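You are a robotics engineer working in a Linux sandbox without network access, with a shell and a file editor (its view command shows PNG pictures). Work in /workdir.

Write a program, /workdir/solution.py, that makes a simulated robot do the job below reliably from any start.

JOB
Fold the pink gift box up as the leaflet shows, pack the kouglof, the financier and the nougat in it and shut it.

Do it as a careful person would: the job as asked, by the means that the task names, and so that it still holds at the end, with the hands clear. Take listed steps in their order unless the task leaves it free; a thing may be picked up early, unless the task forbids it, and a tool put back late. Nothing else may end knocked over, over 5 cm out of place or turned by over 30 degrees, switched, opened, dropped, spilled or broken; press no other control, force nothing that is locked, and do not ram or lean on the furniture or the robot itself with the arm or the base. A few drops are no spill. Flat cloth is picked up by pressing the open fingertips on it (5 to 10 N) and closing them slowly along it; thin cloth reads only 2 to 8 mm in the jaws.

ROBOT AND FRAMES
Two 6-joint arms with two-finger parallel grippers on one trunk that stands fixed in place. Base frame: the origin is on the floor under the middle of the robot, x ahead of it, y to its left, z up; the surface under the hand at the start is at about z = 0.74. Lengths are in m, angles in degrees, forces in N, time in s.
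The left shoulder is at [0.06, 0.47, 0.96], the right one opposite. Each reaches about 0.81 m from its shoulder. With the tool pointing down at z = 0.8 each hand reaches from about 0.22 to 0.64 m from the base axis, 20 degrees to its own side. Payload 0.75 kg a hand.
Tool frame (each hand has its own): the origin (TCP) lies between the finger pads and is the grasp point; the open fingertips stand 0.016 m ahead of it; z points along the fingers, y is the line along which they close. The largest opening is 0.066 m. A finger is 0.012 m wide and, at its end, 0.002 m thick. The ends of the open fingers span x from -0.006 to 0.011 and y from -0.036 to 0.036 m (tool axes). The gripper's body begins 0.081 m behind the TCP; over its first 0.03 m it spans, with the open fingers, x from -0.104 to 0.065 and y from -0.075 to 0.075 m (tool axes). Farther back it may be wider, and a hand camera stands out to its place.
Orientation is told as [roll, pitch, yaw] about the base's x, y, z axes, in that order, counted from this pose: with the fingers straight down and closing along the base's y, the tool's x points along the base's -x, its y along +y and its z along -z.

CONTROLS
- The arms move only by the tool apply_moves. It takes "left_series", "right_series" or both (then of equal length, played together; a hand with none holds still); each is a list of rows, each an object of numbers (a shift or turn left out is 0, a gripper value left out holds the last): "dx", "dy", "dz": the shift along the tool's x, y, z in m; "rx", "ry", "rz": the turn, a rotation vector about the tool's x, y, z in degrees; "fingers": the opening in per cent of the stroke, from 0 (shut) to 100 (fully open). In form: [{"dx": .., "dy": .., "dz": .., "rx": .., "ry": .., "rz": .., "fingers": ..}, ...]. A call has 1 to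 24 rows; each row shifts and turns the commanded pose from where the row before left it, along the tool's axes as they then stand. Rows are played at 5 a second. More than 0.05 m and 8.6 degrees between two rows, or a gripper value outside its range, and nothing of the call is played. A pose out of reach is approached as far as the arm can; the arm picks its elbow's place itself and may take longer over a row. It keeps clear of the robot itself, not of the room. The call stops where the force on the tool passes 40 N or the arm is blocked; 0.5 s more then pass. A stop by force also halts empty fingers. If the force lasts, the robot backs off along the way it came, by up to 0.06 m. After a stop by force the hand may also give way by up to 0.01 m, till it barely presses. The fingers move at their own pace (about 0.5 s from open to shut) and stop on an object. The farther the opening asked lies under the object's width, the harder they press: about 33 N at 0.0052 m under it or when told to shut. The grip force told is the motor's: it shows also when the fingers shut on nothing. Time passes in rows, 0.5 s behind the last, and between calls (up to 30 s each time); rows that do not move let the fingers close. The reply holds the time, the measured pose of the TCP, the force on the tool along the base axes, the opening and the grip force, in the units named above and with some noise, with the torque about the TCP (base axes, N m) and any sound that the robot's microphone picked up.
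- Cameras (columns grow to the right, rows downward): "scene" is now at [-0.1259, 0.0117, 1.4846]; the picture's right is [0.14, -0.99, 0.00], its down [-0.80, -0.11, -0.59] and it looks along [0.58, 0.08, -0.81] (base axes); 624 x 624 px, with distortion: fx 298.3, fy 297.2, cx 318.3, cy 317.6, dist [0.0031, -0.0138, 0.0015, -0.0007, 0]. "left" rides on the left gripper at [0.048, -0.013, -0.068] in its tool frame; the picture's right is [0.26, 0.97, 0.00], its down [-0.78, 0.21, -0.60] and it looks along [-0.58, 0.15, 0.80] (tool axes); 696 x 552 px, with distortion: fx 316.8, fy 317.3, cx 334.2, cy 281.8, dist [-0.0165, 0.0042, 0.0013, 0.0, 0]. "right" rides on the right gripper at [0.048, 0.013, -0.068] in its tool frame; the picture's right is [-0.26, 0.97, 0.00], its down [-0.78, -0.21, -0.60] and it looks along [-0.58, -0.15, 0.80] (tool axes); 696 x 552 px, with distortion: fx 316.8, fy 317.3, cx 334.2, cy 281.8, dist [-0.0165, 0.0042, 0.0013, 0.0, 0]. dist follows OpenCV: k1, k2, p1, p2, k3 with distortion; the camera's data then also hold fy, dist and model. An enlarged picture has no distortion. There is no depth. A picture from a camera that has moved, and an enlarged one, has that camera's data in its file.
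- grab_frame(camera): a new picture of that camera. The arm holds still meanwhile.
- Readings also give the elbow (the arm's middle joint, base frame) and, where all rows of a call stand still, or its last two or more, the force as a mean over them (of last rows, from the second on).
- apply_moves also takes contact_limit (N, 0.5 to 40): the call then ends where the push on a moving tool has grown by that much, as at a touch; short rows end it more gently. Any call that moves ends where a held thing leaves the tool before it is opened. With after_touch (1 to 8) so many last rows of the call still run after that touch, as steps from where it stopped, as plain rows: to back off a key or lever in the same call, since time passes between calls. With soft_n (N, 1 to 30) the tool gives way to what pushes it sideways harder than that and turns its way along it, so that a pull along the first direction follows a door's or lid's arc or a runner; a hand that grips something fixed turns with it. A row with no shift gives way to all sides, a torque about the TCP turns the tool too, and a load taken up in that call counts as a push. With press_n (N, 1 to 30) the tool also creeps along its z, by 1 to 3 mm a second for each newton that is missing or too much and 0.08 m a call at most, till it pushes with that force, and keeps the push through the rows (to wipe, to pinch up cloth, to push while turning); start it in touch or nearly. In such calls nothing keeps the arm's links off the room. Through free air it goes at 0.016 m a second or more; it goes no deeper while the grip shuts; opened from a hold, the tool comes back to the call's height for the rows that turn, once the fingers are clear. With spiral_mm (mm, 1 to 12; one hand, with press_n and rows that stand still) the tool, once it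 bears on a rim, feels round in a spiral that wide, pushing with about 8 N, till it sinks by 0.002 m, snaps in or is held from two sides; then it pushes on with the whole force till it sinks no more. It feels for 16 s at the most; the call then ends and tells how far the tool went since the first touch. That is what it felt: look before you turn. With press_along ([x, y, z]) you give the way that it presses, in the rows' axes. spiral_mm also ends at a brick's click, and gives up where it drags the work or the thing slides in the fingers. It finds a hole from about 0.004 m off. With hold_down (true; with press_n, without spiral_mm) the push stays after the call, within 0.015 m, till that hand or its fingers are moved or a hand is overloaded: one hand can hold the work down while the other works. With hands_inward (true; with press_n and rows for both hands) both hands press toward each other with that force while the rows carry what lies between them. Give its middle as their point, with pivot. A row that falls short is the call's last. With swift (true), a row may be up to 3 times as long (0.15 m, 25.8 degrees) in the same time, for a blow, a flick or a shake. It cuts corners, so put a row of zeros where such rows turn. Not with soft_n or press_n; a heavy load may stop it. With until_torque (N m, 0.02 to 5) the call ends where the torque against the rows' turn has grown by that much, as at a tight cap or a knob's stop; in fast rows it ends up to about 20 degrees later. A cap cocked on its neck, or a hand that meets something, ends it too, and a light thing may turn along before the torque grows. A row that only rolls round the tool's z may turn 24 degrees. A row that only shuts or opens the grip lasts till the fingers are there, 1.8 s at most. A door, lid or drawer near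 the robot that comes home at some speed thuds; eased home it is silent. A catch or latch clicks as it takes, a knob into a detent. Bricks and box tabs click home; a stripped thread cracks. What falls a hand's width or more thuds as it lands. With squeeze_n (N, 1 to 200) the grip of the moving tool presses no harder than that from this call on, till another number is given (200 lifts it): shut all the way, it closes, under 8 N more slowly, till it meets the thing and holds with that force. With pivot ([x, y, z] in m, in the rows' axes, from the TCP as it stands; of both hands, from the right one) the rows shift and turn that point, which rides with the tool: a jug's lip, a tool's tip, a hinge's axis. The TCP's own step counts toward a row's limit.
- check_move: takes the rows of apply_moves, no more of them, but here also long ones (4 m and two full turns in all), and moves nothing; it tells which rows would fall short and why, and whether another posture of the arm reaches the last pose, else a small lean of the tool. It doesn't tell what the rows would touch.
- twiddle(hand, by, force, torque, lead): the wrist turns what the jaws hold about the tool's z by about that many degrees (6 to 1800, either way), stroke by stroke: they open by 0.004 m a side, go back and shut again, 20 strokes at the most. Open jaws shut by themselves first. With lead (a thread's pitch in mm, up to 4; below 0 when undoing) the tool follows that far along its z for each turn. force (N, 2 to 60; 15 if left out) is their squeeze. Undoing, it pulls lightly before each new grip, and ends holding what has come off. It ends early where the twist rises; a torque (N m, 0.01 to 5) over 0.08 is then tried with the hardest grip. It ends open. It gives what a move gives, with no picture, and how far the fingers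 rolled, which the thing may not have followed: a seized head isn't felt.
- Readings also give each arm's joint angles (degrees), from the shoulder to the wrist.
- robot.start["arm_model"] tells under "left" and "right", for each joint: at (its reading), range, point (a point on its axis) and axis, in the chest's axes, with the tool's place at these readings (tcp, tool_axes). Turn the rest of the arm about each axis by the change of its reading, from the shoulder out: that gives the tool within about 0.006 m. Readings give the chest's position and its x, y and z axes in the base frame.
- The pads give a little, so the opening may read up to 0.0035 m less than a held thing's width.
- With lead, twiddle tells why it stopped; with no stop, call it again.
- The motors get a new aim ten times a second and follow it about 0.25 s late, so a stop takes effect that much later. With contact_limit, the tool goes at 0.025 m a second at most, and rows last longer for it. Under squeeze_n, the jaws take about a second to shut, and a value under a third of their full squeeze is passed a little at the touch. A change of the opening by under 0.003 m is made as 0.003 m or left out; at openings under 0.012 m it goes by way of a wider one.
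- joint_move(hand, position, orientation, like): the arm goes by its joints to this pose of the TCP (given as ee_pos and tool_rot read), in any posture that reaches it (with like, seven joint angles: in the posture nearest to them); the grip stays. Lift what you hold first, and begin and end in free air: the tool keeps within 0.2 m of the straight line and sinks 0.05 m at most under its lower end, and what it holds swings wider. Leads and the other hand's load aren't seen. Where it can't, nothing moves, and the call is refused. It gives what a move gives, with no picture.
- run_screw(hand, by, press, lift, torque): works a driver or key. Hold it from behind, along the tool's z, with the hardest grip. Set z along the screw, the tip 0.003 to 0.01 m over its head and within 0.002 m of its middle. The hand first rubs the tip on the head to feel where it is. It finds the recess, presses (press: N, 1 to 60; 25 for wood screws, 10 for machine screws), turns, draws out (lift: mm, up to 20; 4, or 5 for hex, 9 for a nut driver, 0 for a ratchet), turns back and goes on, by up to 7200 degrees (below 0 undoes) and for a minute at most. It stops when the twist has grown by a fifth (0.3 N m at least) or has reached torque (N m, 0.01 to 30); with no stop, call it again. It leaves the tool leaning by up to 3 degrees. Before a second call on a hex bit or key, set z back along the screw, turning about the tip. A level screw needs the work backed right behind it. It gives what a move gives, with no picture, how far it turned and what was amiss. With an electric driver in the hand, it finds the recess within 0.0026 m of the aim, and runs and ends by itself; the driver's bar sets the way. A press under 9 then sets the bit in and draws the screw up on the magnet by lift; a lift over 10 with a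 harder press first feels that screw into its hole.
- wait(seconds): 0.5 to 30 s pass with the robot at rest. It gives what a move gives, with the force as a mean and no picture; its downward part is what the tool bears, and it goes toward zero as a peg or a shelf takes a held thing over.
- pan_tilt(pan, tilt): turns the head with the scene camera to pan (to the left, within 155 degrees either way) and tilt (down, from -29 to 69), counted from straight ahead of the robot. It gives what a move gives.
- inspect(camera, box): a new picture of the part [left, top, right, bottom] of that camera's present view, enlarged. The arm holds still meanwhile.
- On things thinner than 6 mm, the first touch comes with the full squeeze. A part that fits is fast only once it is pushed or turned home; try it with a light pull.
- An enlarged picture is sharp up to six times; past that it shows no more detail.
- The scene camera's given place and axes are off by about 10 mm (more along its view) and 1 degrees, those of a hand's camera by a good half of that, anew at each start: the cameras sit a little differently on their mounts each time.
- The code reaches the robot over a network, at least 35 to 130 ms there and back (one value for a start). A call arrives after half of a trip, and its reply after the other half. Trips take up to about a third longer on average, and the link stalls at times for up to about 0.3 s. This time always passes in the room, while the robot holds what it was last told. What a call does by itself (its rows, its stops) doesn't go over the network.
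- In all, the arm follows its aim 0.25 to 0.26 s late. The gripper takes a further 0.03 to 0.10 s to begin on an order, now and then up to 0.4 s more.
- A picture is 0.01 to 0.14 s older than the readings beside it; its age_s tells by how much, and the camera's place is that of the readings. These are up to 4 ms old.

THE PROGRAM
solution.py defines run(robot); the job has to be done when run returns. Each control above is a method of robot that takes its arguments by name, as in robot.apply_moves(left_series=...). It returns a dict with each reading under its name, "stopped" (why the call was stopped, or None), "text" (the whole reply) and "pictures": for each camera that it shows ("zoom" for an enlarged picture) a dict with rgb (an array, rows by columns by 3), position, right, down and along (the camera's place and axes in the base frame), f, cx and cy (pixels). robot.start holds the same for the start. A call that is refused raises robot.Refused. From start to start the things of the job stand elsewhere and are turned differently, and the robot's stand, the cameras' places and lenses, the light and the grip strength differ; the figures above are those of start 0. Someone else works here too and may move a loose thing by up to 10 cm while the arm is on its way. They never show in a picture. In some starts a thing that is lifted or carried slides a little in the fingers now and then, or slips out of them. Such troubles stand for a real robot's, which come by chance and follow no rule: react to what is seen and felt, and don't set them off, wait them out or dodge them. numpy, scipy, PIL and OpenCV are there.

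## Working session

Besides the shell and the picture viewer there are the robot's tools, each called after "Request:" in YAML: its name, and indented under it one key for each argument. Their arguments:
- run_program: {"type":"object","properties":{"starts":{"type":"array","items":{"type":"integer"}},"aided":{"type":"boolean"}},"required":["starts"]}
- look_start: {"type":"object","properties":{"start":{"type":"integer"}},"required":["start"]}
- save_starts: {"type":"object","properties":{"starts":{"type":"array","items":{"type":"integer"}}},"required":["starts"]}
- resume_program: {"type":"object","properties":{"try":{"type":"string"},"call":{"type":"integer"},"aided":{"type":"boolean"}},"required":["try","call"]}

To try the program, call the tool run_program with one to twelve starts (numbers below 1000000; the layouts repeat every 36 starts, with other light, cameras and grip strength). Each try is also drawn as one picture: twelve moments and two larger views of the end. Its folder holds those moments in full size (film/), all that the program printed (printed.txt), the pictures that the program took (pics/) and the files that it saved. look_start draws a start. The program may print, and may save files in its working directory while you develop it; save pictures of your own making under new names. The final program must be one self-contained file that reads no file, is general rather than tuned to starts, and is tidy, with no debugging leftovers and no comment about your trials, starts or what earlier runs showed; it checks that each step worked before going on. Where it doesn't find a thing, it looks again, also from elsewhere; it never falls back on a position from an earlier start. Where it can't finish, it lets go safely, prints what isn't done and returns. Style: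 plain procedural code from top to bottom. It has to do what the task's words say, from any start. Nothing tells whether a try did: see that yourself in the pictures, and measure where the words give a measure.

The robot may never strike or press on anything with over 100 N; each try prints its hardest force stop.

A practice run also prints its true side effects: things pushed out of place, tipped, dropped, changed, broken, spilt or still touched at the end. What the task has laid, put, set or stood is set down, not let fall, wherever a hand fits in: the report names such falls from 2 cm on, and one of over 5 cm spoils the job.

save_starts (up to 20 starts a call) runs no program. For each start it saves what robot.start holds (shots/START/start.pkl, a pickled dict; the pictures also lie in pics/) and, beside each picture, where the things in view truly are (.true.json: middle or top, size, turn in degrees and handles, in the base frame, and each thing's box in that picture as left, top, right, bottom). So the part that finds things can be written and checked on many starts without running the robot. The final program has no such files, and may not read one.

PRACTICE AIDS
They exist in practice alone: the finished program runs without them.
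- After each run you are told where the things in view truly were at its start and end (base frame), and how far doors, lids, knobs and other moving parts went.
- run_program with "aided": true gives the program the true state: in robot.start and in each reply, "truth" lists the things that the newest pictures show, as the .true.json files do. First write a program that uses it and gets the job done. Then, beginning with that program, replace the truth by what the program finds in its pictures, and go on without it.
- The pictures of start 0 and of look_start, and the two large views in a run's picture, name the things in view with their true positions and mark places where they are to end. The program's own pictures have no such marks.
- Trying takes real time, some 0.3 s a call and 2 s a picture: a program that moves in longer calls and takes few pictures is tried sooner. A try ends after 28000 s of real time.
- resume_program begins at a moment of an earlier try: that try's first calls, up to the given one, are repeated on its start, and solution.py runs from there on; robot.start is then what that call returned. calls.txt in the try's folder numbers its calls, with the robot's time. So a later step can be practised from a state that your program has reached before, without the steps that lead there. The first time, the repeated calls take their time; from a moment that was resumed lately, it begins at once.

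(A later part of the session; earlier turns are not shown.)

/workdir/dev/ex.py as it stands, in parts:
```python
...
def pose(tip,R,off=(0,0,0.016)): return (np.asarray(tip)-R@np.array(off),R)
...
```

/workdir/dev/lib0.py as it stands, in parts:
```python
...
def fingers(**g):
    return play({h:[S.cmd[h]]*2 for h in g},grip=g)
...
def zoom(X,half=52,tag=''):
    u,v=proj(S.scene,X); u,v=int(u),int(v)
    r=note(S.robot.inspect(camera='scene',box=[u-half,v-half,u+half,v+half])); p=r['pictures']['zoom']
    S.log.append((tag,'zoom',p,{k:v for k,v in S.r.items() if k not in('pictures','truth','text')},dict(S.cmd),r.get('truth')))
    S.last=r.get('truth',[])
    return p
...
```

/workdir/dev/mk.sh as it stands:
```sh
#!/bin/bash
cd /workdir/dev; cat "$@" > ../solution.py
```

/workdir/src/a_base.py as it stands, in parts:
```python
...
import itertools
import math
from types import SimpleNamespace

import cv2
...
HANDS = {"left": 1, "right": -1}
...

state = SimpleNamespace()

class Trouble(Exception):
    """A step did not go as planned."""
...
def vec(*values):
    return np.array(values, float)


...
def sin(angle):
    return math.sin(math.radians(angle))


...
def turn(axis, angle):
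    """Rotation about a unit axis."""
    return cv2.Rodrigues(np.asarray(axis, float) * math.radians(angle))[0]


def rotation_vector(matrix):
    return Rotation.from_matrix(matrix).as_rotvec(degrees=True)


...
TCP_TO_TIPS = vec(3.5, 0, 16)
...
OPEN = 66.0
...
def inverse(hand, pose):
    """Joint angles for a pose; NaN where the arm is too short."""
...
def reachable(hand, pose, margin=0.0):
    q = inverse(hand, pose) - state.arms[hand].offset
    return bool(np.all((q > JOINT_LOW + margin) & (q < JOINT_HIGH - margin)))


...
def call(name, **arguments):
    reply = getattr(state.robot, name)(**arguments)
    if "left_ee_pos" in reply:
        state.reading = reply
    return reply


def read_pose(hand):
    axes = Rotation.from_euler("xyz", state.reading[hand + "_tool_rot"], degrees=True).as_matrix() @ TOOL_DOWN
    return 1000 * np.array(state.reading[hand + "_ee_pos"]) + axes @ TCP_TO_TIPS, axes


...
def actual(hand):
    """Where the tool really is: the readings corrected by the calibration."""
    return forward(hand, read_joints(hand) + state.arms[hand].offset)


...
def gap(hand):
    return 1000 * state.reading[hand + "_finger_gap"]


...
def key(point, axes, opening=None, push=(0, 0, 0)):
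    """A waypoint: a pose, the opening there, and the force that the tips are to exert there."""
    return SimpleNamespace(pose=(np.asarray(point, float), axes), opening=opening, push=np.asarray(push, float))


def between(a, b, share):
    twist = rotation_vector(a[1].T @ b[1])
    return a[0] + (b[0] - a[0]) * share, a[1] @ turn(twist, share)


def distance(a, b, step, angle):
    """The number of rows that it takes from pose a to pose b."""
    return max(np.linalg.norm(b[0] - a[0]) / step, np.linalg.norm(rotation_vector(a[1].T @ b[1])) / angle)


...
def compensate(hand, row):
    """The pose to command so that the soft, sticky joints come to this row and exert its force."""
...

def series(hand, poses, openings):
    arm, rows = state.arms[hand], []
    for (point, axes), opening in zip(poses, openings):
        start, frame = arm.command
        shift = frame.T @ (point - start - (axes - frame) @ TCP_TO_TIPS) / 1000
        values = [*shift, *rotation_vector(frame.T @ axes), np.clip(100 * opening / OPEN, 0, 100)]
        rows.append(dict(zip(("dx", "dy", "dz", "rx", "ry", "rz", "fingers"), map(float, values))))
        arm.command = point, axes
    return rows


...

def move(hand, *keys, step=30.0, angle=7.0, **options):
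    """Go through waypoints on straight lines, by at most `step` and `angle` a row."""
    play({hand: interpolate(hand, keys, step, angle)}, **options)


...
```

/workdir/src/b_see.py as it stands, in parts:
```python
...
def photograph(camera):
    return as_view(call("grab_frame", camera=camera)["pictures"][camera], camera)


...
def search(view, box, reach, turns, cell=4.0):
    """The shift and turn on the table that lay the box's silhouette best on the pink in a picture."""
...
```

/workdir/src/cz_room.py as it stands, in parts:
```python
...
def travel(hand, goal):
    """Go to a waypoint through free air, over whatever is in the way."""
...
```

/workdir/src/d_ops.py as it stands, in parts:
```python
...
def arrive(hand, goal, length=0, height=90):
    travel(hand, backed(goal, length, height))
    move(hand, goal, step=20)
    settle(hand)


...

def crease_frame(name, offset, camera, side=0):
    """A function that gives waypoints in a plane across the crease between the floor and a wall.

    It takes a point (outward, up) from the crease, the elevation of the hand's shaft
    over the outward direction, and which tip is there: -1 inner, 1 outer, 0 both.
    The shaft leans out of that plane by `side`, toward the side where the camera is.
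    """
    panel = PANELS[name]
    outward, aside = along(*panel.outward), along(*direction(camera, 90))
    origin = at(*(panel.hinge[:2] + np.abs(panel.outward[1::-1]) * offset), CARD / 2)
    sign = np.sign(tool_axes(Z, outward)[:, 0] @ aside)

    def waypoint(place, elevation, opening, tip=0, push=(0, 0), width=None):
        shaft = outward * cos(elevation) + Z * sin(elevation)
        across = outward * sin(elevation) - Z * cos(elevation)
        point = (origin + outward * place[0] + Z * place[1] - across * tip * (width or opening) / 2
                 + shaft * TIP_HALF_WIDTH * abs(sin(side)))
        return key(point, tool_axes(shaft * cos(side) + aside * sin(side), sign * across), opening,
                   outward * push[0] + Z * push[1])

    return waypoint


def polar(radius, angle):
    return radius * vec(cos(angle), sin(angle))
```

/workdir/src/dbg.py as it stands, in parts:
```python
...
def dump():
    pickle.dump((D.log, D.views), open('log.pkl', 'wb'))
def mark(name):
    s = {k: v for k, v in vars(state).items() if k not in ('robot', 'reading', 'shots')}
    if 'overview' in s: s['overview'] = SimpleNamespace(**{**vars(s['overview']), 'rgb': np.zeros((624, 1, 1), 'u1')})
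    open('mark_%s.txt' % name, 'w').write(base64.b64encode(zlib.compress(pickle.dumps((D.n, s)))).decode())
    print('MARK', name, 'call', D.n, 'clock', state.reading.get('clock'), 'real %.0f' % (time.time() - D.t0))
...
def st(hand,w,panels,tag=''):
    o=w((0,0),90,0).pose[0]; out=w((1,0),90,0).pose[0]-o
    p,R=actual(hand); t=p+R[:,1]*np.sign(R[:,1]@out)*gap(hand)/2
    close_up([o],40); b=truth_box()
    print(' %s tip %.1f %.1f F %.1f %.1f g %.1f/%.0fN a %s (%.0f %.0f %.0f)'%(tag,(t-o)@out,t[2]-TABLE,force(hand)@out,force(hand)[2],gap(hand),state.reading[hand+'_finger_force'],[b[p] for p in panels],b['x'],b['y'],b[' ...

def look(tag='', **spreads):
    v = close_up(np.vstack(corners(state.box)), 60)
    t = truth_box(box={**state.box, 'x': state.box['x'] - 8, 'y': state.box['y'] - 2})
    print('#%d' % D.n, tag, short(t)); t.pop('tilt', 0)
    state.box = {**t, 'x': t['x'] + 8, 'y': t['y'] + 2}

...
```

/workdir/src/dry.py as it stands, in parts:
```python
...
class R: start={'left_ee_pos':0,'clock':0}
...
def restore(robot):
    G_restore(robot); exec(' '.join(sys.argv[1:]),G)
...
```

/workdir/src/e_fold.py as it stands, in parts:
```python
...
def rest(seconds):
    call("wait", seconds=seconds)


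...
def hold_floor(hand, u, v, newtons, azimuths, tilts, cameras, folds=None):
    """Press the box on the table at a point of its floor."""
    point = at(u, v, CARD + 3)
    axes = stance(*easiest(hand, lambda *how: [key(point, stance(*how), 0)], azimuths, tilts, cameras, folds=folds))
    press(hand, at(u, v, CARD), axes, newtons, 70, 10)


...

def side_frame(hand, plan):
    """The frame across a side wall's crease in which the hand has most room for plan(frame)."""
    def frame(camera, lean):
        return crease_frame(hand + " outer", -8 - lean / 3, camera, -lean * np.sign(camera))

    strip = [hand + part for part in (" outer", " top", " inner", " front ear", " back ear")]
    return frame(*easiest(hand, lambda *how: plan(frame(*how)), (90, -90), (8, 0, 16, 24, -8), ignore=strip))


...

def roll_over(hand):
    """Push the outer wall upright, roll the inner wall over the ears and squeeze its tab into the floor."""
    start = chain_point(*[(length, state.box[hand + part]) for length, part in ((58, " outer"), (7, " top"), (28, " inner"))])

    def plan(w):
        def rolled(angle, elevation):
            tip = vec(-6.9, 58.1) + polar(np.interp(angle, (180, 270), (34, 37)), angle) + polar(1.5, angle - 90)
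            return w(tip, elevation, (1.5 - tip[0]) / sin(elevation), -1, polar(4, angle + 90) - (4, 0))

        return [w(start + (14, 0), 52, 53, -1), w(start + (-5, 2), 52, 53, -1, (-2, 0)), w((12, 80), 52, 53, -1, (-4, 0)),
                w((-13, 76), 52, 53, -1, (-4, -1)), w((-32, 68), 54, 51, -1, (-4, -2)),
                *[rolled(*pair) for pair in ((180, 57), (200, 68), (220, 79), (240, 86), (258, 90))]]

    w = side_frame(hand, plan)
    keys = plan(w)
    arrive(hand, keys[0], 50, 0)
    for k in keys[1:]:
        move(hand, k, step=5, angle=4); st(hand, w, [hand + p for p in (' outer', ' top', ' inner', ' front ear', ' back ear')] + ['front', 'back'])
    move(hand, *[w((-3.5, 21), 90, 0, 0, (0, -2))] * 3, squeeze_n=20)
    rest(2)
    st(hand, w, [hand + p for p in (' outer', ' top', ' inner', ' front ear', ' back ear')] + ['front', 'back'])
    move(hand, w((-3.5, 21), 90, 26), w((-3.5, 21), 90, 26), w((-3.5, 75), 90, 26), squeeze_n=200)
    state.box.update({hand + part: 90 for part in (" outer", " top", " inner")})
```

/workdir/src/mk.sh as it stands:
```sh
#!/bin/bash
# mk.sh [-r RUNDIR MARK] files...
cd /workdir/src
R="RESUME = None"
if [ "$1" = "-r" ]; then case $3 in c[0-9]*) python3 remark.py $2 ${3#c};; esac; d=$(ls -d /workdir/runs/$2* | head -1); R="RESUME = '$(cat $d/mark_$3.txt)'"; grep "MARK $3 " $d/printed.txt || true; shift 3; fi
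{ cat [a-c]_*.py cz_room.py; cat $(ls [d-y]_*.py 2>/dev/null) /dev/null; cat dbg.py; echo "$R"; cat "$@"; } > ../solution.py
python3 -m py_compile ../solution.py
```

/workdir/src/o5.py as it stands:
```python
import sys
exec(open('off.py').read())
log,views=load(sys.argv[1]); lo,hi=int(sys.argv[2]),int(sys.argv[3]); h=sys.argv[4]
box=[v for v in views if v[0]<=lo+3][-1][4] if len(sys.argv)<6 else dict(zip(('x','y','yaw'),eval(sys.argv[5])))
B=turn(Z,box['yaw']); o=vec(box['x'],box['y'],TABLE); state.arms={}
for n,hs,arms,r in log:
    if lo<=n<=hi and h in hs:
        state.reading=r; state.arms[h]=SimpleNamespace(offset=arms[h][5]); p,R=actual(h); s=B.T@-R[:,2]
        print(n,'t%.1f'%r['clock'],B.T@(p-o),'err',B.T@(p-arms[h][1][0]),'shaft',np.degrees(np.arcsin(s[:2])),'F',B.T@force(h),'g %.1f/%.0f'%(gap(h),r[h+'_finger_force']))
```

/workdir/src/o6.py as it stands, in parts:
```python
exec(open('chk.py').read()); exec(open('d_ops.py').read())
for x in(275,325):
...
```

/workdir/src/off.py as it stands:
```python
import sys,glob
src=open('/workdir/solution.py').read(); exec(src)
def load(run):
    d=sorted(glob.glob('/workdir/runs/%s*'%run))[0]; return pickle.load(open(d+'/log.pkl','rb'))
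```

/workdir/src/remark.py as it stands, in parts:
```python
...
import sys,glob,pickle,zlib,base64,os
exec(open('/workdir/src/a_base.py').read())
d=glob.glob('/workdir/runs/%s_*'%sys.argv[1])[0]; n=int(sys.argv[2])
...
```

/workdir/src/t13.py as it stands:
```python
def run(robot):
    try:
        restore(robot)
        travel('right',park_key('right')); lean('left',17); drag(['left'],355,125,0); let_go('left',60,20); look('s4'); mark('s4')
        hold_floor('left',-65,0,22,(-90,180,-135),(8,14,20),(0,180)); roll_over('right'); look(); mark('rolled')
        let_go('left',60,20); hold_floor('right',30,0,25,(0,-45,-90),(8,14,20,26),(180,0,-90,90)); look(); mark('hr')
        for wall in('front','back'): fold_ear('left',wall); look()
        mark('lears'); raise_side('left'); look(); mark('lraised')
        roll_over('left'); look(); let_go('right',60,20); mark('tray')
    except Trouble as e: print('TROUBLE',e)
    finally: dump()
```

```bash
cd /workdir/src; python3 - <<'E'
exec(open('off.py').read())
for run in ('053','049'):
  log,views=load(run)
  for n,hs,arms,r in log[-3:]:
    print(n,hs,r['left_ft_force'],r['left_ee_pos'],r['right_ft_force'],r['right_finger_gap'],r['right_finger_force'],r['stopped'])
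print(r.keys())
E
python3 - <<'E'
from PIL import Image
import glob
fs=sorted(glob.glob('/workdir/runs/053*/pics/*zoom.png'),key=lambda f:int(f.split('/')[-1].split('_')[0]))
W=Image.new('RGB',(1500,500))
for i,k in enumerate((-5,-3,-1)): W.paste(Image.open(fs[k]).resize((500,500)),(500*i,0))
W.save('/tmp/m.png')
E
```

```text
360 ['right'] [-1.9, 0.7, 29.4] [0.3614, 0.2011, 0.7576] [-1.7, -4.5, 4.0] 0.0426 0.9 None
362 ['right'] [-4.5, 1.8, 28.5] [0.3614, 0.2011, 0.7576] [-2.3, -4.4, 1.7] 0.036 1.1 None
364 ['right'] [-0.9, 0.7, 4.8] [0.3612, 0.2009, 0.7576] [0.2, 0.8, 3.1] 0.0273 3.7 stopped in row 2 (right hand): the held thing left the tool; the commanded pose is now the measured one
187 ['left'] [3.2, 0.0, -1.8] [0.4299, 0.4466, 0.7688] [0.2, 0.9, -0.1] 0.0655 0.1 None
188 ['left'] [0.9, 0.6, -2.1] [0.4287, 0.4471, 0.7686] [0.6, 1.3, 0.2] 0.0655 0.0 None
189 ['left'] [-2.4, -0.2, 5.3] [0.427, 0.4473, 0.7655] [-0.4, 0.6, -0.1] 0.0655 0.1 stopped in row 4 (left hand): the force on the tool passed its limit at 40 N (the readings are from after the stop); the commanded pose is now the measured one
dict_keys(['stopped', 'clock', 'left_ee_pos', 'left_tool_rot', 'left_ft_force', 'left_moment', 'left_finger_gap', 'left_finger_force', 'left_joint angles', 'left_elbow', 'right_ee_pos', 'right_tool_rot', 'right_ft_force', 'right_moment', 'right_finger_gap', 'right_finger_force', 'right_joint angles', 'right_elbow', "left joints allow a turn about the tool's z of", 'chest position', 'chest axes', 'head pan, tilt', 'stops so far', 'stopped in row 4 (left hand)'])
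```

View /tmp/m.png

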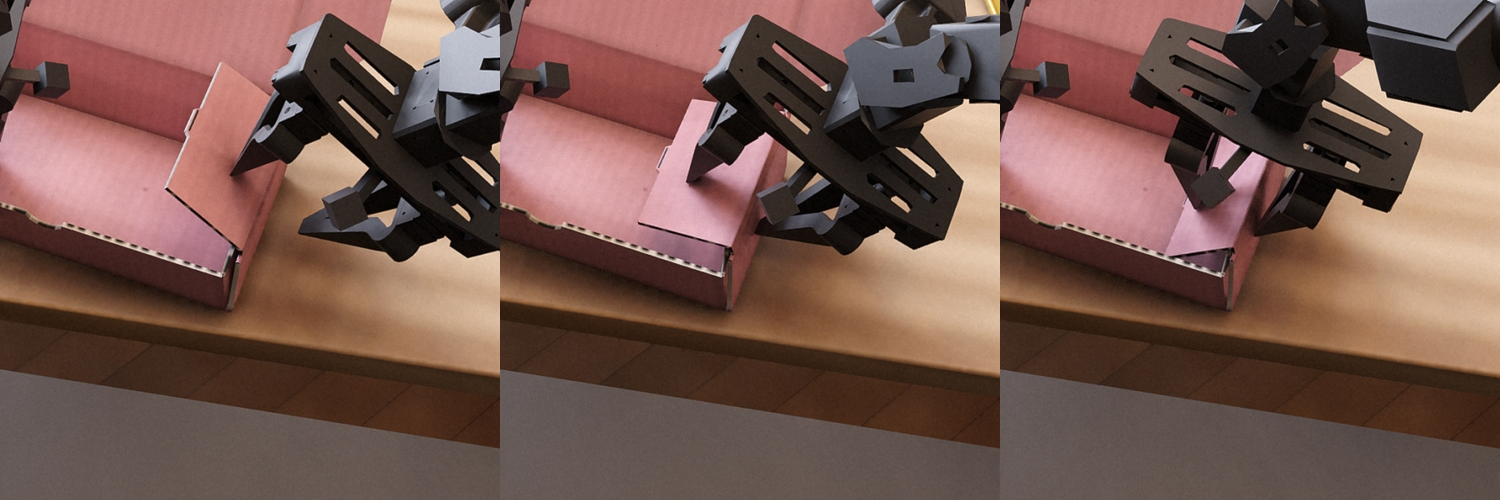

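```bash
cd /workdir/src; python3 - <<'E'
s=open('a_base.py').read()
a=s.index("def series("); b=s.index("def move(")
s=s[:a]+'''def series(hand, commands):
    arm, rows = state.arms[hand], []
    for (point, axes), opening in commands:
        start, frame = arm.command
        shift = frame.T @ (point - start - (axes - frame) @ TCP_TO_TIPS) / 1000
        values = [*shift, *rotation_vector(frame.T @ axes), np.clip(100 * opening / OPEN, 0, 100)]
        rows.append(dict(zip(("dx", "dy", "dz", "rx", "ry", "rz", "fingers"), map(float, values))))
        arm.command = point, axes
    return rows


def in_short_steps(commands):
    """The commands, each a pose and an opening for each hand, with more between those that lie too far apart."""
    last, result = {hand: state.arms[hand].command for hand in commands[0]}, []
    for command in commands:
        parts = max(1, math.ceil(max(distance(last[hand], pose, 46, 8.2) for hand, (pose, _) in command.items())))
        result += [{hand: (between(last[hand], pose, part / parts), opening) for hand, (pose, opening) in command.items()}
                   for part in range(1, parts + 1)]
        last = {hand: pose for hand, (pose, _) in command.items()}
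    return result


def resume_from_here(hand):
    arm = state.arms[hand]
    arm.command, arm.aim, arm.push, arm.give = read_pose(hand), actual(hand), np.zeros(3), 0
    arm.joints, arm.way = inverse(hand, arm.aim), np.zeros(6)


def play(paths, **options):
    """Play rows, given for one hand or both, in calls of at most 24."""
    for hand, rows in paths.items():
        for row in rows:
            if not reachable(hand, row.pose):
                raise Trouble("the %s arm does not reach %s" % (hand, np.round(row.pose[0])))
    queue = [{hand: (compensate(hand, row), row.opening) for hand, rows in paths.items() for row in rows[i:i + 1] or rows[-1:]}
             for i in range(max(map(len, paths.values())))]
    while queue:
        queue = in_short_steps(queue)
        idle = {hand: (arm.command, arm.opening) for hand, arm in state.arms.items()}
        rows = {hand + "_series": series(hand, [command[hand] for command in queue[:24]]) for hand in queue[0]}
        stopped = call("apply_moves", **rows, **options)["stopped"]
        if not stopped:
            queue = queue[24:]
            continue
        row = re.search(r"row (\\d+).*held thing left", stopped)
        if state.carrying or not row:
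            for hand in HANDS:
                resume_from_here(hand)
            raise Trouble("a move was stopped: " + stopped)
        # Card that slides off a finger is no mishap: both hands take up their commands again.
        for hand, arm in state.arms.items():
            arm.command = read_pose(hand)
        queue = [{**idle, **command} for command in queue[int(row.group(1)) - 1:]]


'''+s[b:]
s=s.replace("import math\n","import math\nimport re\n").replace("state = SimpleNamespace()","state = SimpleNamespace(carrying=False)")
open('a_base.py','w').write(s)
s=open('t13.py').read()
a=s.index("        travel('right'"); b=s.index("        hold_floor('left',-65")
s=s[:a]+s[b:]
open('t13.py','w').write(s)
s=open('e_fold.py').read()
s=s.replace('''    for k in keys[1:]:
        move(hand, k, step=5, angle=4); st(''','''    move(hand, *keys[1:-4], step=5, angle=4)
    for k in keys[-4:]:
        move(hand, k, step=5, angle=4); st(''')
open('e_fold.py','w').write(s)
E
./mk.sh -r 053 s4 t13.py;  BOX=1 python3 dry.py | grep -v '^$' | head -3
```

```text
MARK s4 call 342 clock 536.9 real 261
   plan l -90 8 0 | 
   plan r -90 0 | 
   plan r 0 20 180 | 
```

Request:
resume_program:
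  try: "053_start8"
  call: 342
  aided: true

```text
start 8: the program ran to its end; ended at 699 s after 87 calls; force stops 0; side effects: wj parcel left inner is still touched; picture: runs/054_start8/film.png
truly, at the start (base frame, m): pink gift box middle [0.377, 0.146, 0.741], turned -91.0 degrees; kouglof middle [0.586, -0.151, 0.755], turned 110.0 degrees; pink gift box inside top [0.381, 0.146, 0.743], turned -91.0 degrees; financier middle [0.51, -0.178, 0.753], turned 110.0 degrees; nougat middle [0.435, -0.205, 0.754], turned 110.0 degrees; pink gift box front wall middle [0.297, 0.148, 0.741], turned to 0.0 degrees (shut 90.0, open 0.0); pink gift box right front ear middle [0.295, 0.021, 0.741], turned to -0.0 degrees (shut 90.0, open 0.0); pink gift box back wall middle [0.458, 0.145, 0.741], turned to -0.0 degrees (shut 90.0, open 0.0); pink gift box left front ear middle [0.3, 0.275, 0.741], turned to -0.0 degrees (shut 90.0, open 0.0); pink gift box right outer wall middle [0.374, 0.009, 0.741], turned to -0.0 degrees (shut 90.0, open 0.0); pink gift box right inner wall middle [0.373, -0.055, 0.741], turned to 0.0 degrees (shut 90.0, open 0.0); pink gift box left outer wall middle [0.38, 0.284, 0.741], turned to -0.0 degrees (shut 90.0, open 0.0); pink gift box right wall top middle [0.374, -0.023, 0.741], turned to -0.0 degrees (shut 90.0, open 0.0); pink gift box right back ear middle [0.454, 0.018, 0.741], turned to 0.0 degrees (shut 90.0, open 0.0); pink gift box left wall top middle [0.38, 0.316, 0.741], turned to -0.0 degrees (shut 90.0, open 0.0); pink gift box left back ear middle [0.458, 0.272, 0.741], turned to 0.0 degrees (shut 90.0, open 0.0)
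truly, at the end (base frame, m): pink gift box middle [0.348, 0.128, 0.741], turned -101.0 degrees; kouglof middle [0.586, -0.151, 0.755], turned 110.0 degrees; pink gift box inside top [0.352, 0.127, 0.743], turned -101.0 degrees; nougat middle [0.435, -0.205, 0.754], turned 110.0 degrees; pink gift box left inner wall middle [0.37, 0.236, 0.81], turned to 80.0 degrees (shut 90.0, open 0.0); pink gift box left wall top middle [0.375, 0.261, 0.796], turned to 16.6 degrees (shut 90.0, open 0.0); pink gift box left outer wall middle [0.372, 0.247, 0.767], turned to 61.8 degrees (shut 90.0, open 0.0); pink gift box left back ear middle [0.407, 0.225, 0.775], turned to 85.8 degrees (shut 90.0, open 0.0); pink gift box left front ear middle [0.337, 0.239, 0.772], turned to 85.6 degrees (shut 90.0, open 0.0); pink gift box left lid wing middle [0.472, 0.223, 0.834], turned to 0.0 degrees (shut 90.0, open 0.0); pink gift box right inner wall middle [0.322, -0.004, 0.807], turned to 71.2 degrees (shut 90.0, open 0.0); pink gift box right front ear middle [0.295, 0.031, 0.772], turned to 89.8 degrees (shut 90.0, open 0.0); pink gift box front wall middle [0.294, 0.139, 0.77], turned to 82.5 degrees (shut 90.0, open 0.0); pink gift box right back ear middle [0.365, 0.015, 0.775], turned to 83.4 degrees (shut 90.0, open 0.0); pink gift box back wall middle [0.407, 0.116, 0.769], turned to 72.6 degrees (shut 90.0, open 0.0); pink gift box lid middle [0.449, 0.107, 0.834], turned to -25.1 degrees (shut 90.0, open 0.0)
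truly, parts that move: pink gift box front wall turns from 90 (shut) to 0 (open) degrees: 0 at the start, 0 to 82.8 on the way, 82.5 at the end; pink gift box right front ear turns from 90 (shut) to 0 (open) degrees: -0 at the start, -0 to 102.1 on the way, 89.8 at the end; pink gift box back wall turns from 90 (shut) to 0 (open) degrees: -0 at the start, -0 to 78.4 on the way, 72.6 at the end; pink gift box left front ear turns from 90 (shut) to 0 (open) degrees: -0 at the start, -13.5 to 144.2 on the way, 85.6 at the end; pink gift box right outer wall turns from 90 (shut) to 0 (open) degrees: -0 at the start, -0 to 92.4 on the way, 42.7 at the end; pink gift box right inner wall turns from 90 (shut) to 0 (open) degrees: 0 at the start, 0 to 128.6 on the way, 71.2 at the end; pink gift box left outer wall turns from 90 (shut) to 0 (open) degrees: -0 at the start, -0 to 90.7 on the way, 61.8 at the end; pink gift box right wall top turns from 90 (shut) to 0 (open) degrees: -0 at the start, -0 to 44.4 on the way, 21.9 at the end
  tip 2.1 29.4 F 4.4 2.5 g 45.4/0N a [90.4, 12.2, 106.4, 91.5, 90.1, 79.0, 74.8] (350 127 -101)
  tip 2.8 26.8 F 4.6 2.1 g 38.2/0N a [89.2, 9.7, 125.4, 90.9, 89.2, 79.0, 74.8] (350 127 -101)
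  tip 0.7 27.1 F 5.4 3.3 g 28.4/3N a [90.4, 18.2, 128.3, 90.5, 89.9, 79.0, 74.9] (350 127 -101)
  tip 0.7 27.0 F 5.9 6.0 g 19.9/12N a [90.4, 34.9, 124.5, 89.9, 89.9, 79.0, 75.0] (350 127 -101)
  tip 0.6 25.1 F -6.7 1.9 g 15.0/16N a [90.4, 44.4, 123.4, 89.9, 89.9, 79.1, 75.8] (350 127 -101)
#367  (349 127 -101.0) front 79, back 76, lid -25, flap 14, lfe -14, lbe -21, li 20, rfe 90, rbe 84, ro 70, rt 22, ri 81
MARK rolled call 367 clock 569.4 real 82
   plan r -45 14 90 | q2 1 other 8 box -2
   plan r travel 1 | other -15
#376  (348 129 -101.0) front 79, back 76, lid -25, flap 14, lfe -14, lbe -21, li 20, rfe 90, rbe 84, ro 42, rt 22, ri 83
MARK hr call 376 clock 584.4 real 106
#382 left front ear (348 129 -101.0) front 83, back 76, lid -25, flap 14, lfe 144, lbe -21, li 20, rfe 90, rbe 84, ro 42, rt 22, ri 83
     l tip [-81.  -31.3  24.7] err [ 0.5 -2.6 -2. ] F [-1.  -0.9  1.8] gap 0.0 19.8N
#385  (348 129 -101.0) front 83, back 76, lid -25, flap 14, lfe 86, lbe -21, li 20, rfe 90, rbe 84, ro 42, rt 22, ri 83
#393 left back ear (348 129 -101.0) front 83, back 72, lid -25, flap 14, lfe 86, lbe 145, li 20, rfe 90, rbe 84, ro 42, rt 22, ri 83
     l tip [-77.6  34.   33.3] err [3.9 3.9 5.4] F [-0.3  0.6  0.9] gap 0.0 19.7N
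#396  (348 129 -101.0) front 83, back 72, lid -25, flap 14, lfe 86, lbe 86, li 20, rfe 90, rbe 84, ro 42, rt 22, ri 83
MARK lears call 396 clock 638.9 real 200
#406  (348 129 -101.0) front 83, back 72, lid -25, flap 14, lfe 86, lbe 86, lo 36, li 45, rfe 90, rbe 83, ro 42, rt 22, ri 83
MARK lraised call 406 clock 666.0 real 241
   plan l -90 -8 | other -8
  tip 1.7 33.4 F 2.4 -1.6 g 43.3/1N a [90.4, 10.2, 106.5, 89.9, 89.9, 82.6, 71.7] (349 129 -101)
  tip 1.8 33.1 F 2.2 2.5 g 37.1/1N a [90.4, 10.0, 120.6, 90.0, 90.0, 82.6, 71.7] (349 129 -101)
  tip 1.5 32.5 F 2.2 6.3 g 28.3/3N a [90.4, 16.8, 127.2, 90.0, 90.0, 82.5, 71.8] (349 129 -101)
  tip 1.2 32.2 F 1.9 11.6 g 23.0/22N a [90.3, 27.1, 125.4, 89.8, 89.8, 82.5, 71.8] (349 129 -101)
  tip 1.2 31.2 F -2.0 12.9 g 21.1/18N a [90.1, 33.9, 122.0, 89.6, 89.5, 82.5, 72.4] (349 129 -101)
#427  (349 129 -101.0) front 82, back 72, lid -25, flap 14, lfe 86, lbe 86, lo 64, lt 16, li 80, rfe 90, rbe 83, ro 42, rt 22, ri 83
MARK tray call 429 clock 698.5 real 297
```

```bash
cd /workdir/src; python3 o5.py 054 350 367 right 358,129,-101 | cut -c1-150; python3 - <<'E'
from PIL import Image
import glob
fs=sorted(glob.glob('/workdir/runs/054*/pics/*zoom.png'),key=lambda f:int(f.split('/')[-1].split('_')[0]))
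g=sorted(glob.glob('/workdir/runs/043*/pics/*left.png'),key=lambda f:int(f.split('/')[-1].split('_')[0]))
W=Image.new('RGB',(1500,500))
for i,f in enumerate((fs[4],fs[-2],g[-1])): W.paste(Image.open(f).resize((500,500)),(500*i,0))
W.save('/tmp/m.png')
E
```

```text
350 t548.8 [235.8  -6.1  92.2] err [2.3 1.9 2.3] shaft [38.4 -0.6] F [ 2.3 -1.9  1.8] g 53.1/0
351 t550.0 [204.4  -4.8  52.9] err [1.7 3.2 2.4] shaft [37.9 -0.7] F [ 3.  -1.9  2.2] g 53.1/0
352 t551.0 [202.3  -7.6  50.6] err [-0.4  0.4  0.1] shaft [38.2 -0. ] F [ 1.8 -1.   1.7] g 53.1/0
353 t557.0 [95.1 -9.8 54.3] err [ 6.6 -1.8  6.9] shaft [36.1  0.4] F [ 4.5 -0.8  2.3] g 49.8/0
354 t558.2 [ 88.7 -10.2  45.3] err [ 0.2 -2.2 -2.1] shaft [33.1  0.4] F [ 5.1 -0.2  3.1] g 50.0/0
355 t559.4 [ 89.2 -11.6  37.8] err [ 0.3 -3.6 -3. ] shaft [21.8  0.7] F [ 4.4 -2.   2.5] g 45.4/0
357 t560.9 [ 92.2 -11.3  30.4] err [ 0.7 -3.3 -4.1] shaft [10.6  0.9] F [ 4.6 -1.   2.1] g 38.2/0
359 t562.1 [ 94.7 -11.5  28.1] err [-1.2 -3.5 -0.1] shaft [4.1 1.1] F [ 5.4 -2.1  3.3] g 28.4/3
361 t563.7 [ 99.  -11.4  27.1] err [-2.  -3.4  2.9] shaft [0.1 0.6] F [ 5.9 -1.9  6. ] g 19.9/12
363 t565.1 [100.  -11.5  26.4] err [-4.7 -3.5  3.9] shaft [0.8 0.5] F [-8.5  1.7  5.4] g 17.8/15
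366 t569.4 [106.8 -13.4  67.4] err [ 2.1 -5.4 -9.1] shaft [-0.9  0.9] F [-0.2 -0.1 -0.7] g 25.9/0Traceback (most recent call last):
  File "<stdin>", line 6, in <module>
IndexError: list index out of range
```

View /tmp/m.png

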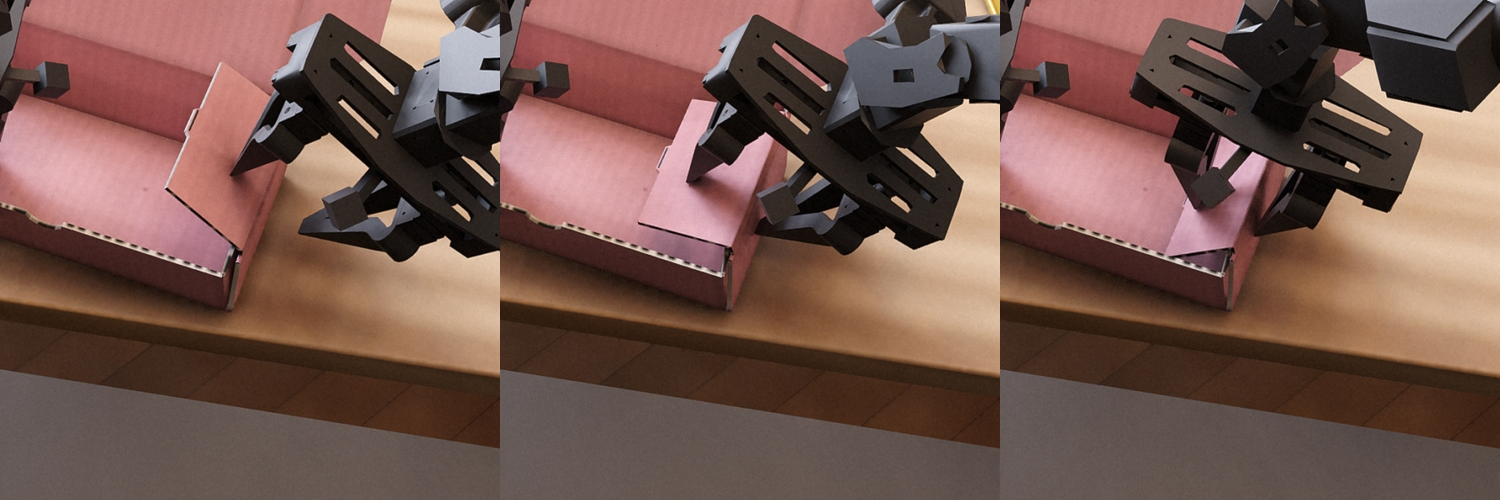

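```bash
cd /workdir/src; cat > t14.py <<'E'
def run(robot):
    try:
        restore(robot); hand='right'
        w=crease_frame('right outer',-8,-90,0); P=[hand + p for p in (' outer', ' top', ' inner')] + ['front', 'back']
        def k(z,g,down,inw=3): return w((1.5,z),90,g,1,(-inw,-down))
        for z,g,d in((20,26,4),(14,25,6),(10,24,8),(7,24,10),(4,24,14)):
            move(hand,k(z,g,d),step=3); st(hand,w,P,str((z,g,d)))
        photograph(hand)
        for g,d,n in((18,14,12),(9,14,12),(9,20,12),(9,20,22),(9,26,22)):
            move(hand,*[k(4,g,d)]*3,step=3,squeeze_n=n); st(hand,w,P,str((g,d,n)))
        rest(3); photograph(hand)
        move(hand,w((-3.5,10),90,10),w((-3.5, 10), 90, 24), w((-3.5, 10), 90, 24),squeeze_n=200); st(hand,w,P,'open')
        move(hand,w((-3.5, 80), 90, 24)); look(); mark('rolled')
    except Trouble as e: print('TROUBLE',e)
    finally: dump()
E
./mk.sh -r 054 c359 t14.py;  BOX=1 python3 dry.py | grep -v '^$' | cut -c1-100|head -3
```

```text
run:1153 r: tips-right front ear 4; tips-right back ear 1; tips-right outer -0; fing-right front ear
run:1156 r: fing-right front ear 3; fing-right back ear 4; tips-right front ear 2; tips-right back e
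run:1158 r: fing-right front ear 4; fing-right back ear 5; tips-right front ear 2; tips-right back e
```

Request:
resume_program:
  try: "054_start8"
  call: 359
  aided: true

```text
start 8: the program ran to its end; ended at 583 s after 27 calls; force stops 0; side effects: wj parcel is still touched; wj parcel right inner is still touched; picture: runs/055_start8/film.png
truly, at the start (base frame, m): pink gift box middle [0.377, 0.146, 0.741], turned -91.0 degrees; kouglof middle [0.586, -0.151, 0.755], turned 110.0 degrees; pink gift box inside top [0.381, 0.146, 0.743], turned -91.0 degrees; financier middle [0.51, -0.178, 0.753], turned 110.0 degrees; nougat middle [0.435, -0.205, 0.754], turned 110.0 degrees; pink gift box front wall middle [0.297, 0.148, 0.741], turned to 0.0 degrees (shut 90.0, open 0.0); pink gift box right front ear middle [0.295, 0.021, 0.741], turned to -0.0 degrees (shut 90.0, open 0.0); pink gift box back wall middle [0.458, 0.145, 0.741], turned to -0.0 degrees (shut 90.0, open 0.0); pink gift box left front ear middle [0.3, 0.275, 0.741], turned to -0.0 degrees (shut 90.0, open 0.0); pink gift box right outer wall middle [0.374, 0.009, 0.741], turned to -0.0 degrees (shut 90.0, open 0.0); pink gift box right inner wall middle [0.373, -0.055, 0.741], turned to 0.0 degrees (shut 90.0, open 0.0); pink gift box left outer wall middle [0.38, 0.284, 0.741], turned to -0.0 degrees (shut 90.0, open 0.0); pink gift box right wall top middle [0.374, -0.023, 0.741], turned to -0.0 degrees (shut 90.0, open 0.0); pink gift box right back ear middle [0.454, 0.018, 0.741], turned to 0.0 degrees (shut 90.0, open 0.0); pink gift box left wall top middle [0.38, 0.316, 0.741], turned to -0.0 degrees (shut 90.0, open 0.0); pink gift box left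 back ear middle [0.458, 0.272, 0.741], turned to 0.0 degrees (shut 90.0, open 0.0)
truly, at the end (base frame, m): pink gift box middle [0.348, 0.126, 0.741], turned -101.0 degrees; kouglof middle [0.586, -0.151, 0.755], turned 110.0 degrees; pink gift box inside top [0.352, 0.125, 0.743], turned -101.0 degrees; financier middle [0.51, -0.178, 0.753], turned 110.0 degrees; nougat middle [0.435, -0.205, 0.754], turned 110.0 degrees; pink gift box right inner wall middle [0.327, 0.018, 0.807], turned to 77.4 degrees (shut 90.0, open 0.0); pink gift box right wall top middle [0.322, -0.009, 0.796], turned to 25.1 degrees (shut 90.0, open 0.0); pink gift box right front ear middle [0.294, 0.029, 0.773], turned to 89.0 degrees (shut 90.0, open 0.0); pink gift box right outer wall middle [0.325, 0.005, 0.767], turned to 60.9 degrees (shut 90.0, open 0.0); pink gift box left outer wall middle [0.375, 0.261, 0.742], turned to 0.2 degrees (shut 90.0, open 0.0); pink gift box left front ear middle [0.312, 0.262, 0.768], turned to -13.5 degrees (shut 90.0, open 0.0); pink gift box front wall middle [0.292, 0.136, 0.77], turned to 79.1 degrees (shut 90.0, open 0.0); pink gift box back wall middle [0.405, 0.115, 0.77], turned to 77.6 degrees (shut 90.0, open 0.0); pink gift box left wall top middle [0.381, 0.292, 0.742], turned to -0.2 degrees (shut 90.0, open 0.0); pink gift box right lid wing middle [0.419, -0.009, 0.838], turned to -1.1 degrees (shut 90.0, open 0.0); pink gift box left inner wall middle [0.386, 0.322, 0.751], turned to 19.8 degrees (shut 90.0, open 0.0)
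truly, parts that move: pink gift box front wall turns from 90 (shut) to 0 (open) degrees: 0 at the start, 0 to 79.1 on the way, 79.1 at the end; pink gift box right front ear turns from 90 (shut) to 0 (open) degrees: -0 at the start, -0 to 102.1 on the way, 89 at the end; pink gift box back wall turns from 90 (shut) to 0 (open) degrees: -0 at the start, -0 to 77.6 on the way, 77.6 at the end; pink gift box left front ear turns from 90 (shut) to 0 (open) degrees: -0 at the start, -13.5 to -0 on the way, -13.5 at the end; pink gift box right outer wall turns from 90 (shut) to 0 (open) degrees: -0 at the start, -0 to 92.4 on the way, 60.9 at the end; pink gift box right inner wall turns from 90 (shut) to 0 (open) degrees: 0 at the start, 0 to 128.6 on the way, 77.4 at the end; pink gift box left outer wall turns from 90 (shut) to 0 (open) degrees: -0 at the start, -0 to 0.2 on the way, 0.2 at the end; pink gift box right wall top turns from 90 (shut) to 0 (open) degrees: -0 at the start, -0 to 47.1 on the way, 25.1 at the end
 (20, 26, 4) tip 0.8 24.0 F 8.1 7.6 g 25.9/4N a [90.4, 27.7, 125.5, 79.0, 75.0] (350 127 -101)
 (14, 25, 6) tip 1.0 16.4 F 2.5 11.3 g 26.2/6N a [90.4, 33.4, 124.3, 79.0, 75.0] (350 127 -101)
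 (10, 24, 8) tip 1.2 11.8 F 1.1 11.6 g 25.3/6N a [90.3, 37.0, 123.5, 79.0, 75.2] (350 127 -101)
 (7, 24, 10) tip 1.5 2.2 F 0.3 6.2 g 25.1/5N a [90.3, 39.0, 123.3, 79.0, 75.4] (350 127 -101)
 (4, 24, 14) tip 1.3 1.9 F 4.7 15.1 g 24.6/4N a [90.3, 39.5, 122.8, 79.0, 75.6] (350 127 -101)
 (18, 14, 12) tip 1.1 1.7 F -9.3 7.8 g 23.9/11N a [90.3, 39.6, 123.2, 79.0, 75.9] (350 127 -101)
 (9, 14, 12) tip 2.0 1.3 F -12.7 3.8 g 22.0/13N a [90.4, 41.8, 123.3, 79.1, 76.2] (349 126 -101)
 (9, 20, 12) tip 2.0 1.4 F -6.6 12.9 g 21.8/12N a [90.4, 42.2, 123.0, 79.1, 76.5] (349 126 -101)
 (9, 20, 22) tip 1.9 1.4 F -4.1 14.9 g 21.7/21N a [90.4, 42.4, 122.9, 79.1, 76.7] (349 126 -101)
 (9, 26, 22) tip 2.1 1.5 F -10.6 20.5 g 21.4/19N a [90.4, 42.9, 122.8, 79.1, 76.8] (349 126 -101)
 open tip 8.1 4.2 F -2.5 -3.2 g 24.4/2N a [90.4, 47.1, 121.8, 79.1, 77.5] (348 126 -101)
#386  (348 126 -101.0) front 79, back 78, lid -25, flap 14, lfe -14, lbe -21, li 20, rfe 89, rbe 84, ro 61, rt 25, ri 77
MARK rolled call 386 clock 583.2 real 108
```

```bash
cd /workdir; python3 - <<'E'
from PIL import Image
import glob
k=lambda f:int(f.split('/')[-1].split('_')[0])
fs=sorted(glob.glob('/workdir/runs/055*/pics/*zoom.png'),key=k)
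g=sorted(glob.glob('/workdir/runs/055*/pics/*right.png'),key=k)
h=sorted(glob.glob('/workdir/runs/052*/pics/*zoom.png'),key=k)
W=Image.new('RGB',(1500,1100))
W.paste(Image.open(g[-1]),(0,0)); W.paste(Image.open(fs[-3]).resize((552,552)),(700,0))
W.paste(Image.open(h[11]).resize((548,548)),(0,552)); W.paste(Image.open(h[3]).resize((548,548)),(560,552))
W.save('/tmp/m.png')
E
```

```text
(no output)
```

View /tmp/m.png

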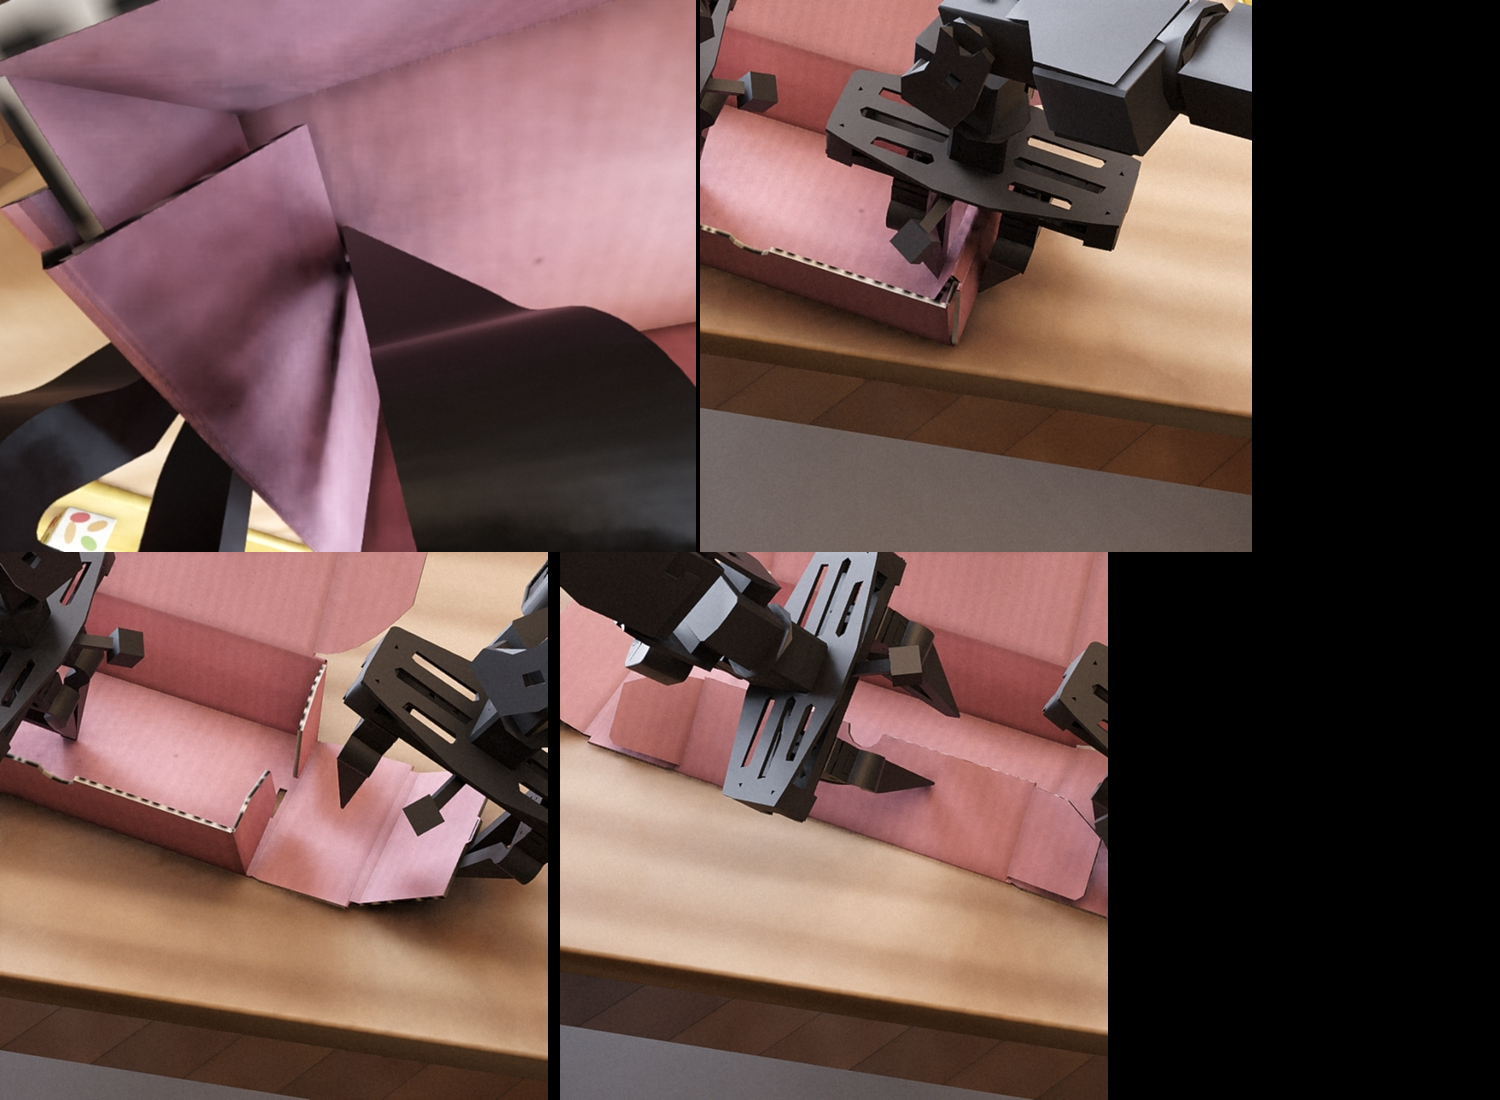

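```bash
cd /workdir/src; python3 - <<'E'
s=open('d_ops.py').read()
s=s.replace("def crease_frame(name, offset, camera, side=0):","def crease_frame(name, offset, camera, side=0, spin=0):")
s=s.replace("sign * across), opening,","sign * across) @ turn(Z, spin), opening,")
open('d_ops.py','w').write(s)
s=open('e_fold.py').read()
s=s.replace('''def side_frame(hand, plan):''','''def side_frame(hand, plan, spins=(0,)):''')
s=s.replace('''    def frame(camera, lean):
        return crease_frame(hand + " outer", -8 - lean / 3, camera, -lean * np.sign(camera))''','''    def frame(camera, lean, spin):
        return crease_frame(hand + " outer", -4 - lean / 3, camera, -lean * np.sign(camera), spin)''')
s=s.replace("(8, 0, 16, 24, -8), ignore=strip","(8, 0, 16, 24, -8), spins, ignore=strip")
a=s.index("def roll_over(")
s=s[:a]+'''def SP(hand,w,tag=''): st(hand, w, [hand + p for p in (' outer', ' top', ' inner', ' front ear', ' back ear')] + ['front', 'back'],tag)


def roll_over(hand, home):
    """Push the outer wall upright and roll the inner wall over the ears; with `home`, set its tab in the floor."""
    def plan(w):
        def rolled(angle, elevation):
            tip = vec(-6.9, 58.1) + polar(np.interp(angle, (180, 270), (34, 30)), angle) + polar(1.5, angle - 90)
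            return w(tip, elevation, (1.5 - tip[0]) / sin(elevation), -1, polar(4, angle + 90) - (4, 0))

        return [w((74, 70), 52, 53, -1), w((52, 72), 52, 53, -1, (-2, 0)), w((12, 80), 52, 53, -1, (-4, 0)),
                w((-13, 76), 52, 53, -1, (-4, -1)), w((-32, 68), 54, 51, -1, (-4, -2)),
                *[rolled(*pair) for pair in ((180, 57), (200, 68), (220, 79), (240, 86))]]

    w = side_frame(hand, plan)
    keys = plan(w)
    arrive(hand, keys[0], 50, 0)
    move(hand, *keys[1:], step=6, angle=4)
    SP(hand,w,'240')
    if home:
        move(hand, w((1.5, 33), 90, 18, 1, (0, -2))); SP(hand,w,'18')
        move(hand, *[w((-3.5, 33), 90, 0, 0, (0, -3))] * 4, squeeze_n=16); SP(hand,w,'shut')
        for z,f in ((31,12),(28,20),(24,26)):
            move(hand, w((-3.5, z), 90, 0, 0, (0, -f)), step=2); SP(hand,w,'down')
        move(hand, w((-3.5, 28), 90, 10), w((-3.5, 28), 90, 26), w((-3.5, 75), 90, 26), squeeze_n=200)
    else:
        rest(5)
        move(hand, *[key(*k.pose, k.opening) for k in keys[-2::-1]], step=15)
    state.box.update({hand + part: 90 for part in (" outer", " top", " inner")})


def crease_top(hand):
    """Fold the narrow top of a side wall down with the ends of the shut fingers."""
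    def plan(w):
        return [w((66, 26), 48, 0), w((44, 28), 48, 0, 0, (-1, 0)), w((24, 44), 48, 0, 0, (-2, 0)), w((6, 50), 48, 0, 0, (-3, 0)),
                w((6, 58), 48, 0, 0, (-2, 0)), w((1, 65), 48, 0, 0, (-2, 0)), w((-1.5, 65), 50, 0, 0, polar(8, 220)),
                w((-3.5, 64), 60, 0, 0, polar(15, 238)), w((-5, 62), 75, 0, 0, polar(20, 255)), w((-5, 59.6), 90, 0, 0, polar(22, 265))]

    w = side_frame(hand, plan, (90,-90,60,-60))
    keys = plan(w)
    arrive(hand, keys[0], 50, 0)
    move(hand, *keys[1:5], step=6)
    for k in keys[5:]:
        move(hand, k, step=3, angle=3); SP(hand,w,'top')
    rest(8); SP(hand,w,'held')
    move(hand, w((-5, 62), 90, 0), w((0, 95), 85, 0), step=10)
'''
open('e_fold.py','w').write(s)
s=open('dbg.py').read()
s=s.replace("t=p+R[:,1]*np.sign(R[:,1]@out)*gap(hand)/2","t=p+R[:,1]*np.sign(R[:,1]@out)*gap(hand)/2")
open('dbg.py','w').write(s)
E
cat > t14.py <<'E'
def run(robot):
    try:
        restore(robot); hand='right'
        crease_top(hand); look(); mark('top')
        roll_over(hand,True); look(); mark('rolled')
    except Trouble as e: print('TROUBLE',e)
    finally: dump()
E
./mk.sh -r 055 rolled t14.py;  python3 dry.py | grep -v '^$' | cut -c1-100
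```

```text
MARK rolled call 386 clock 583.2 real 108
   plan r 90 0 90 | 
   plan r -90 0 0 | 
```

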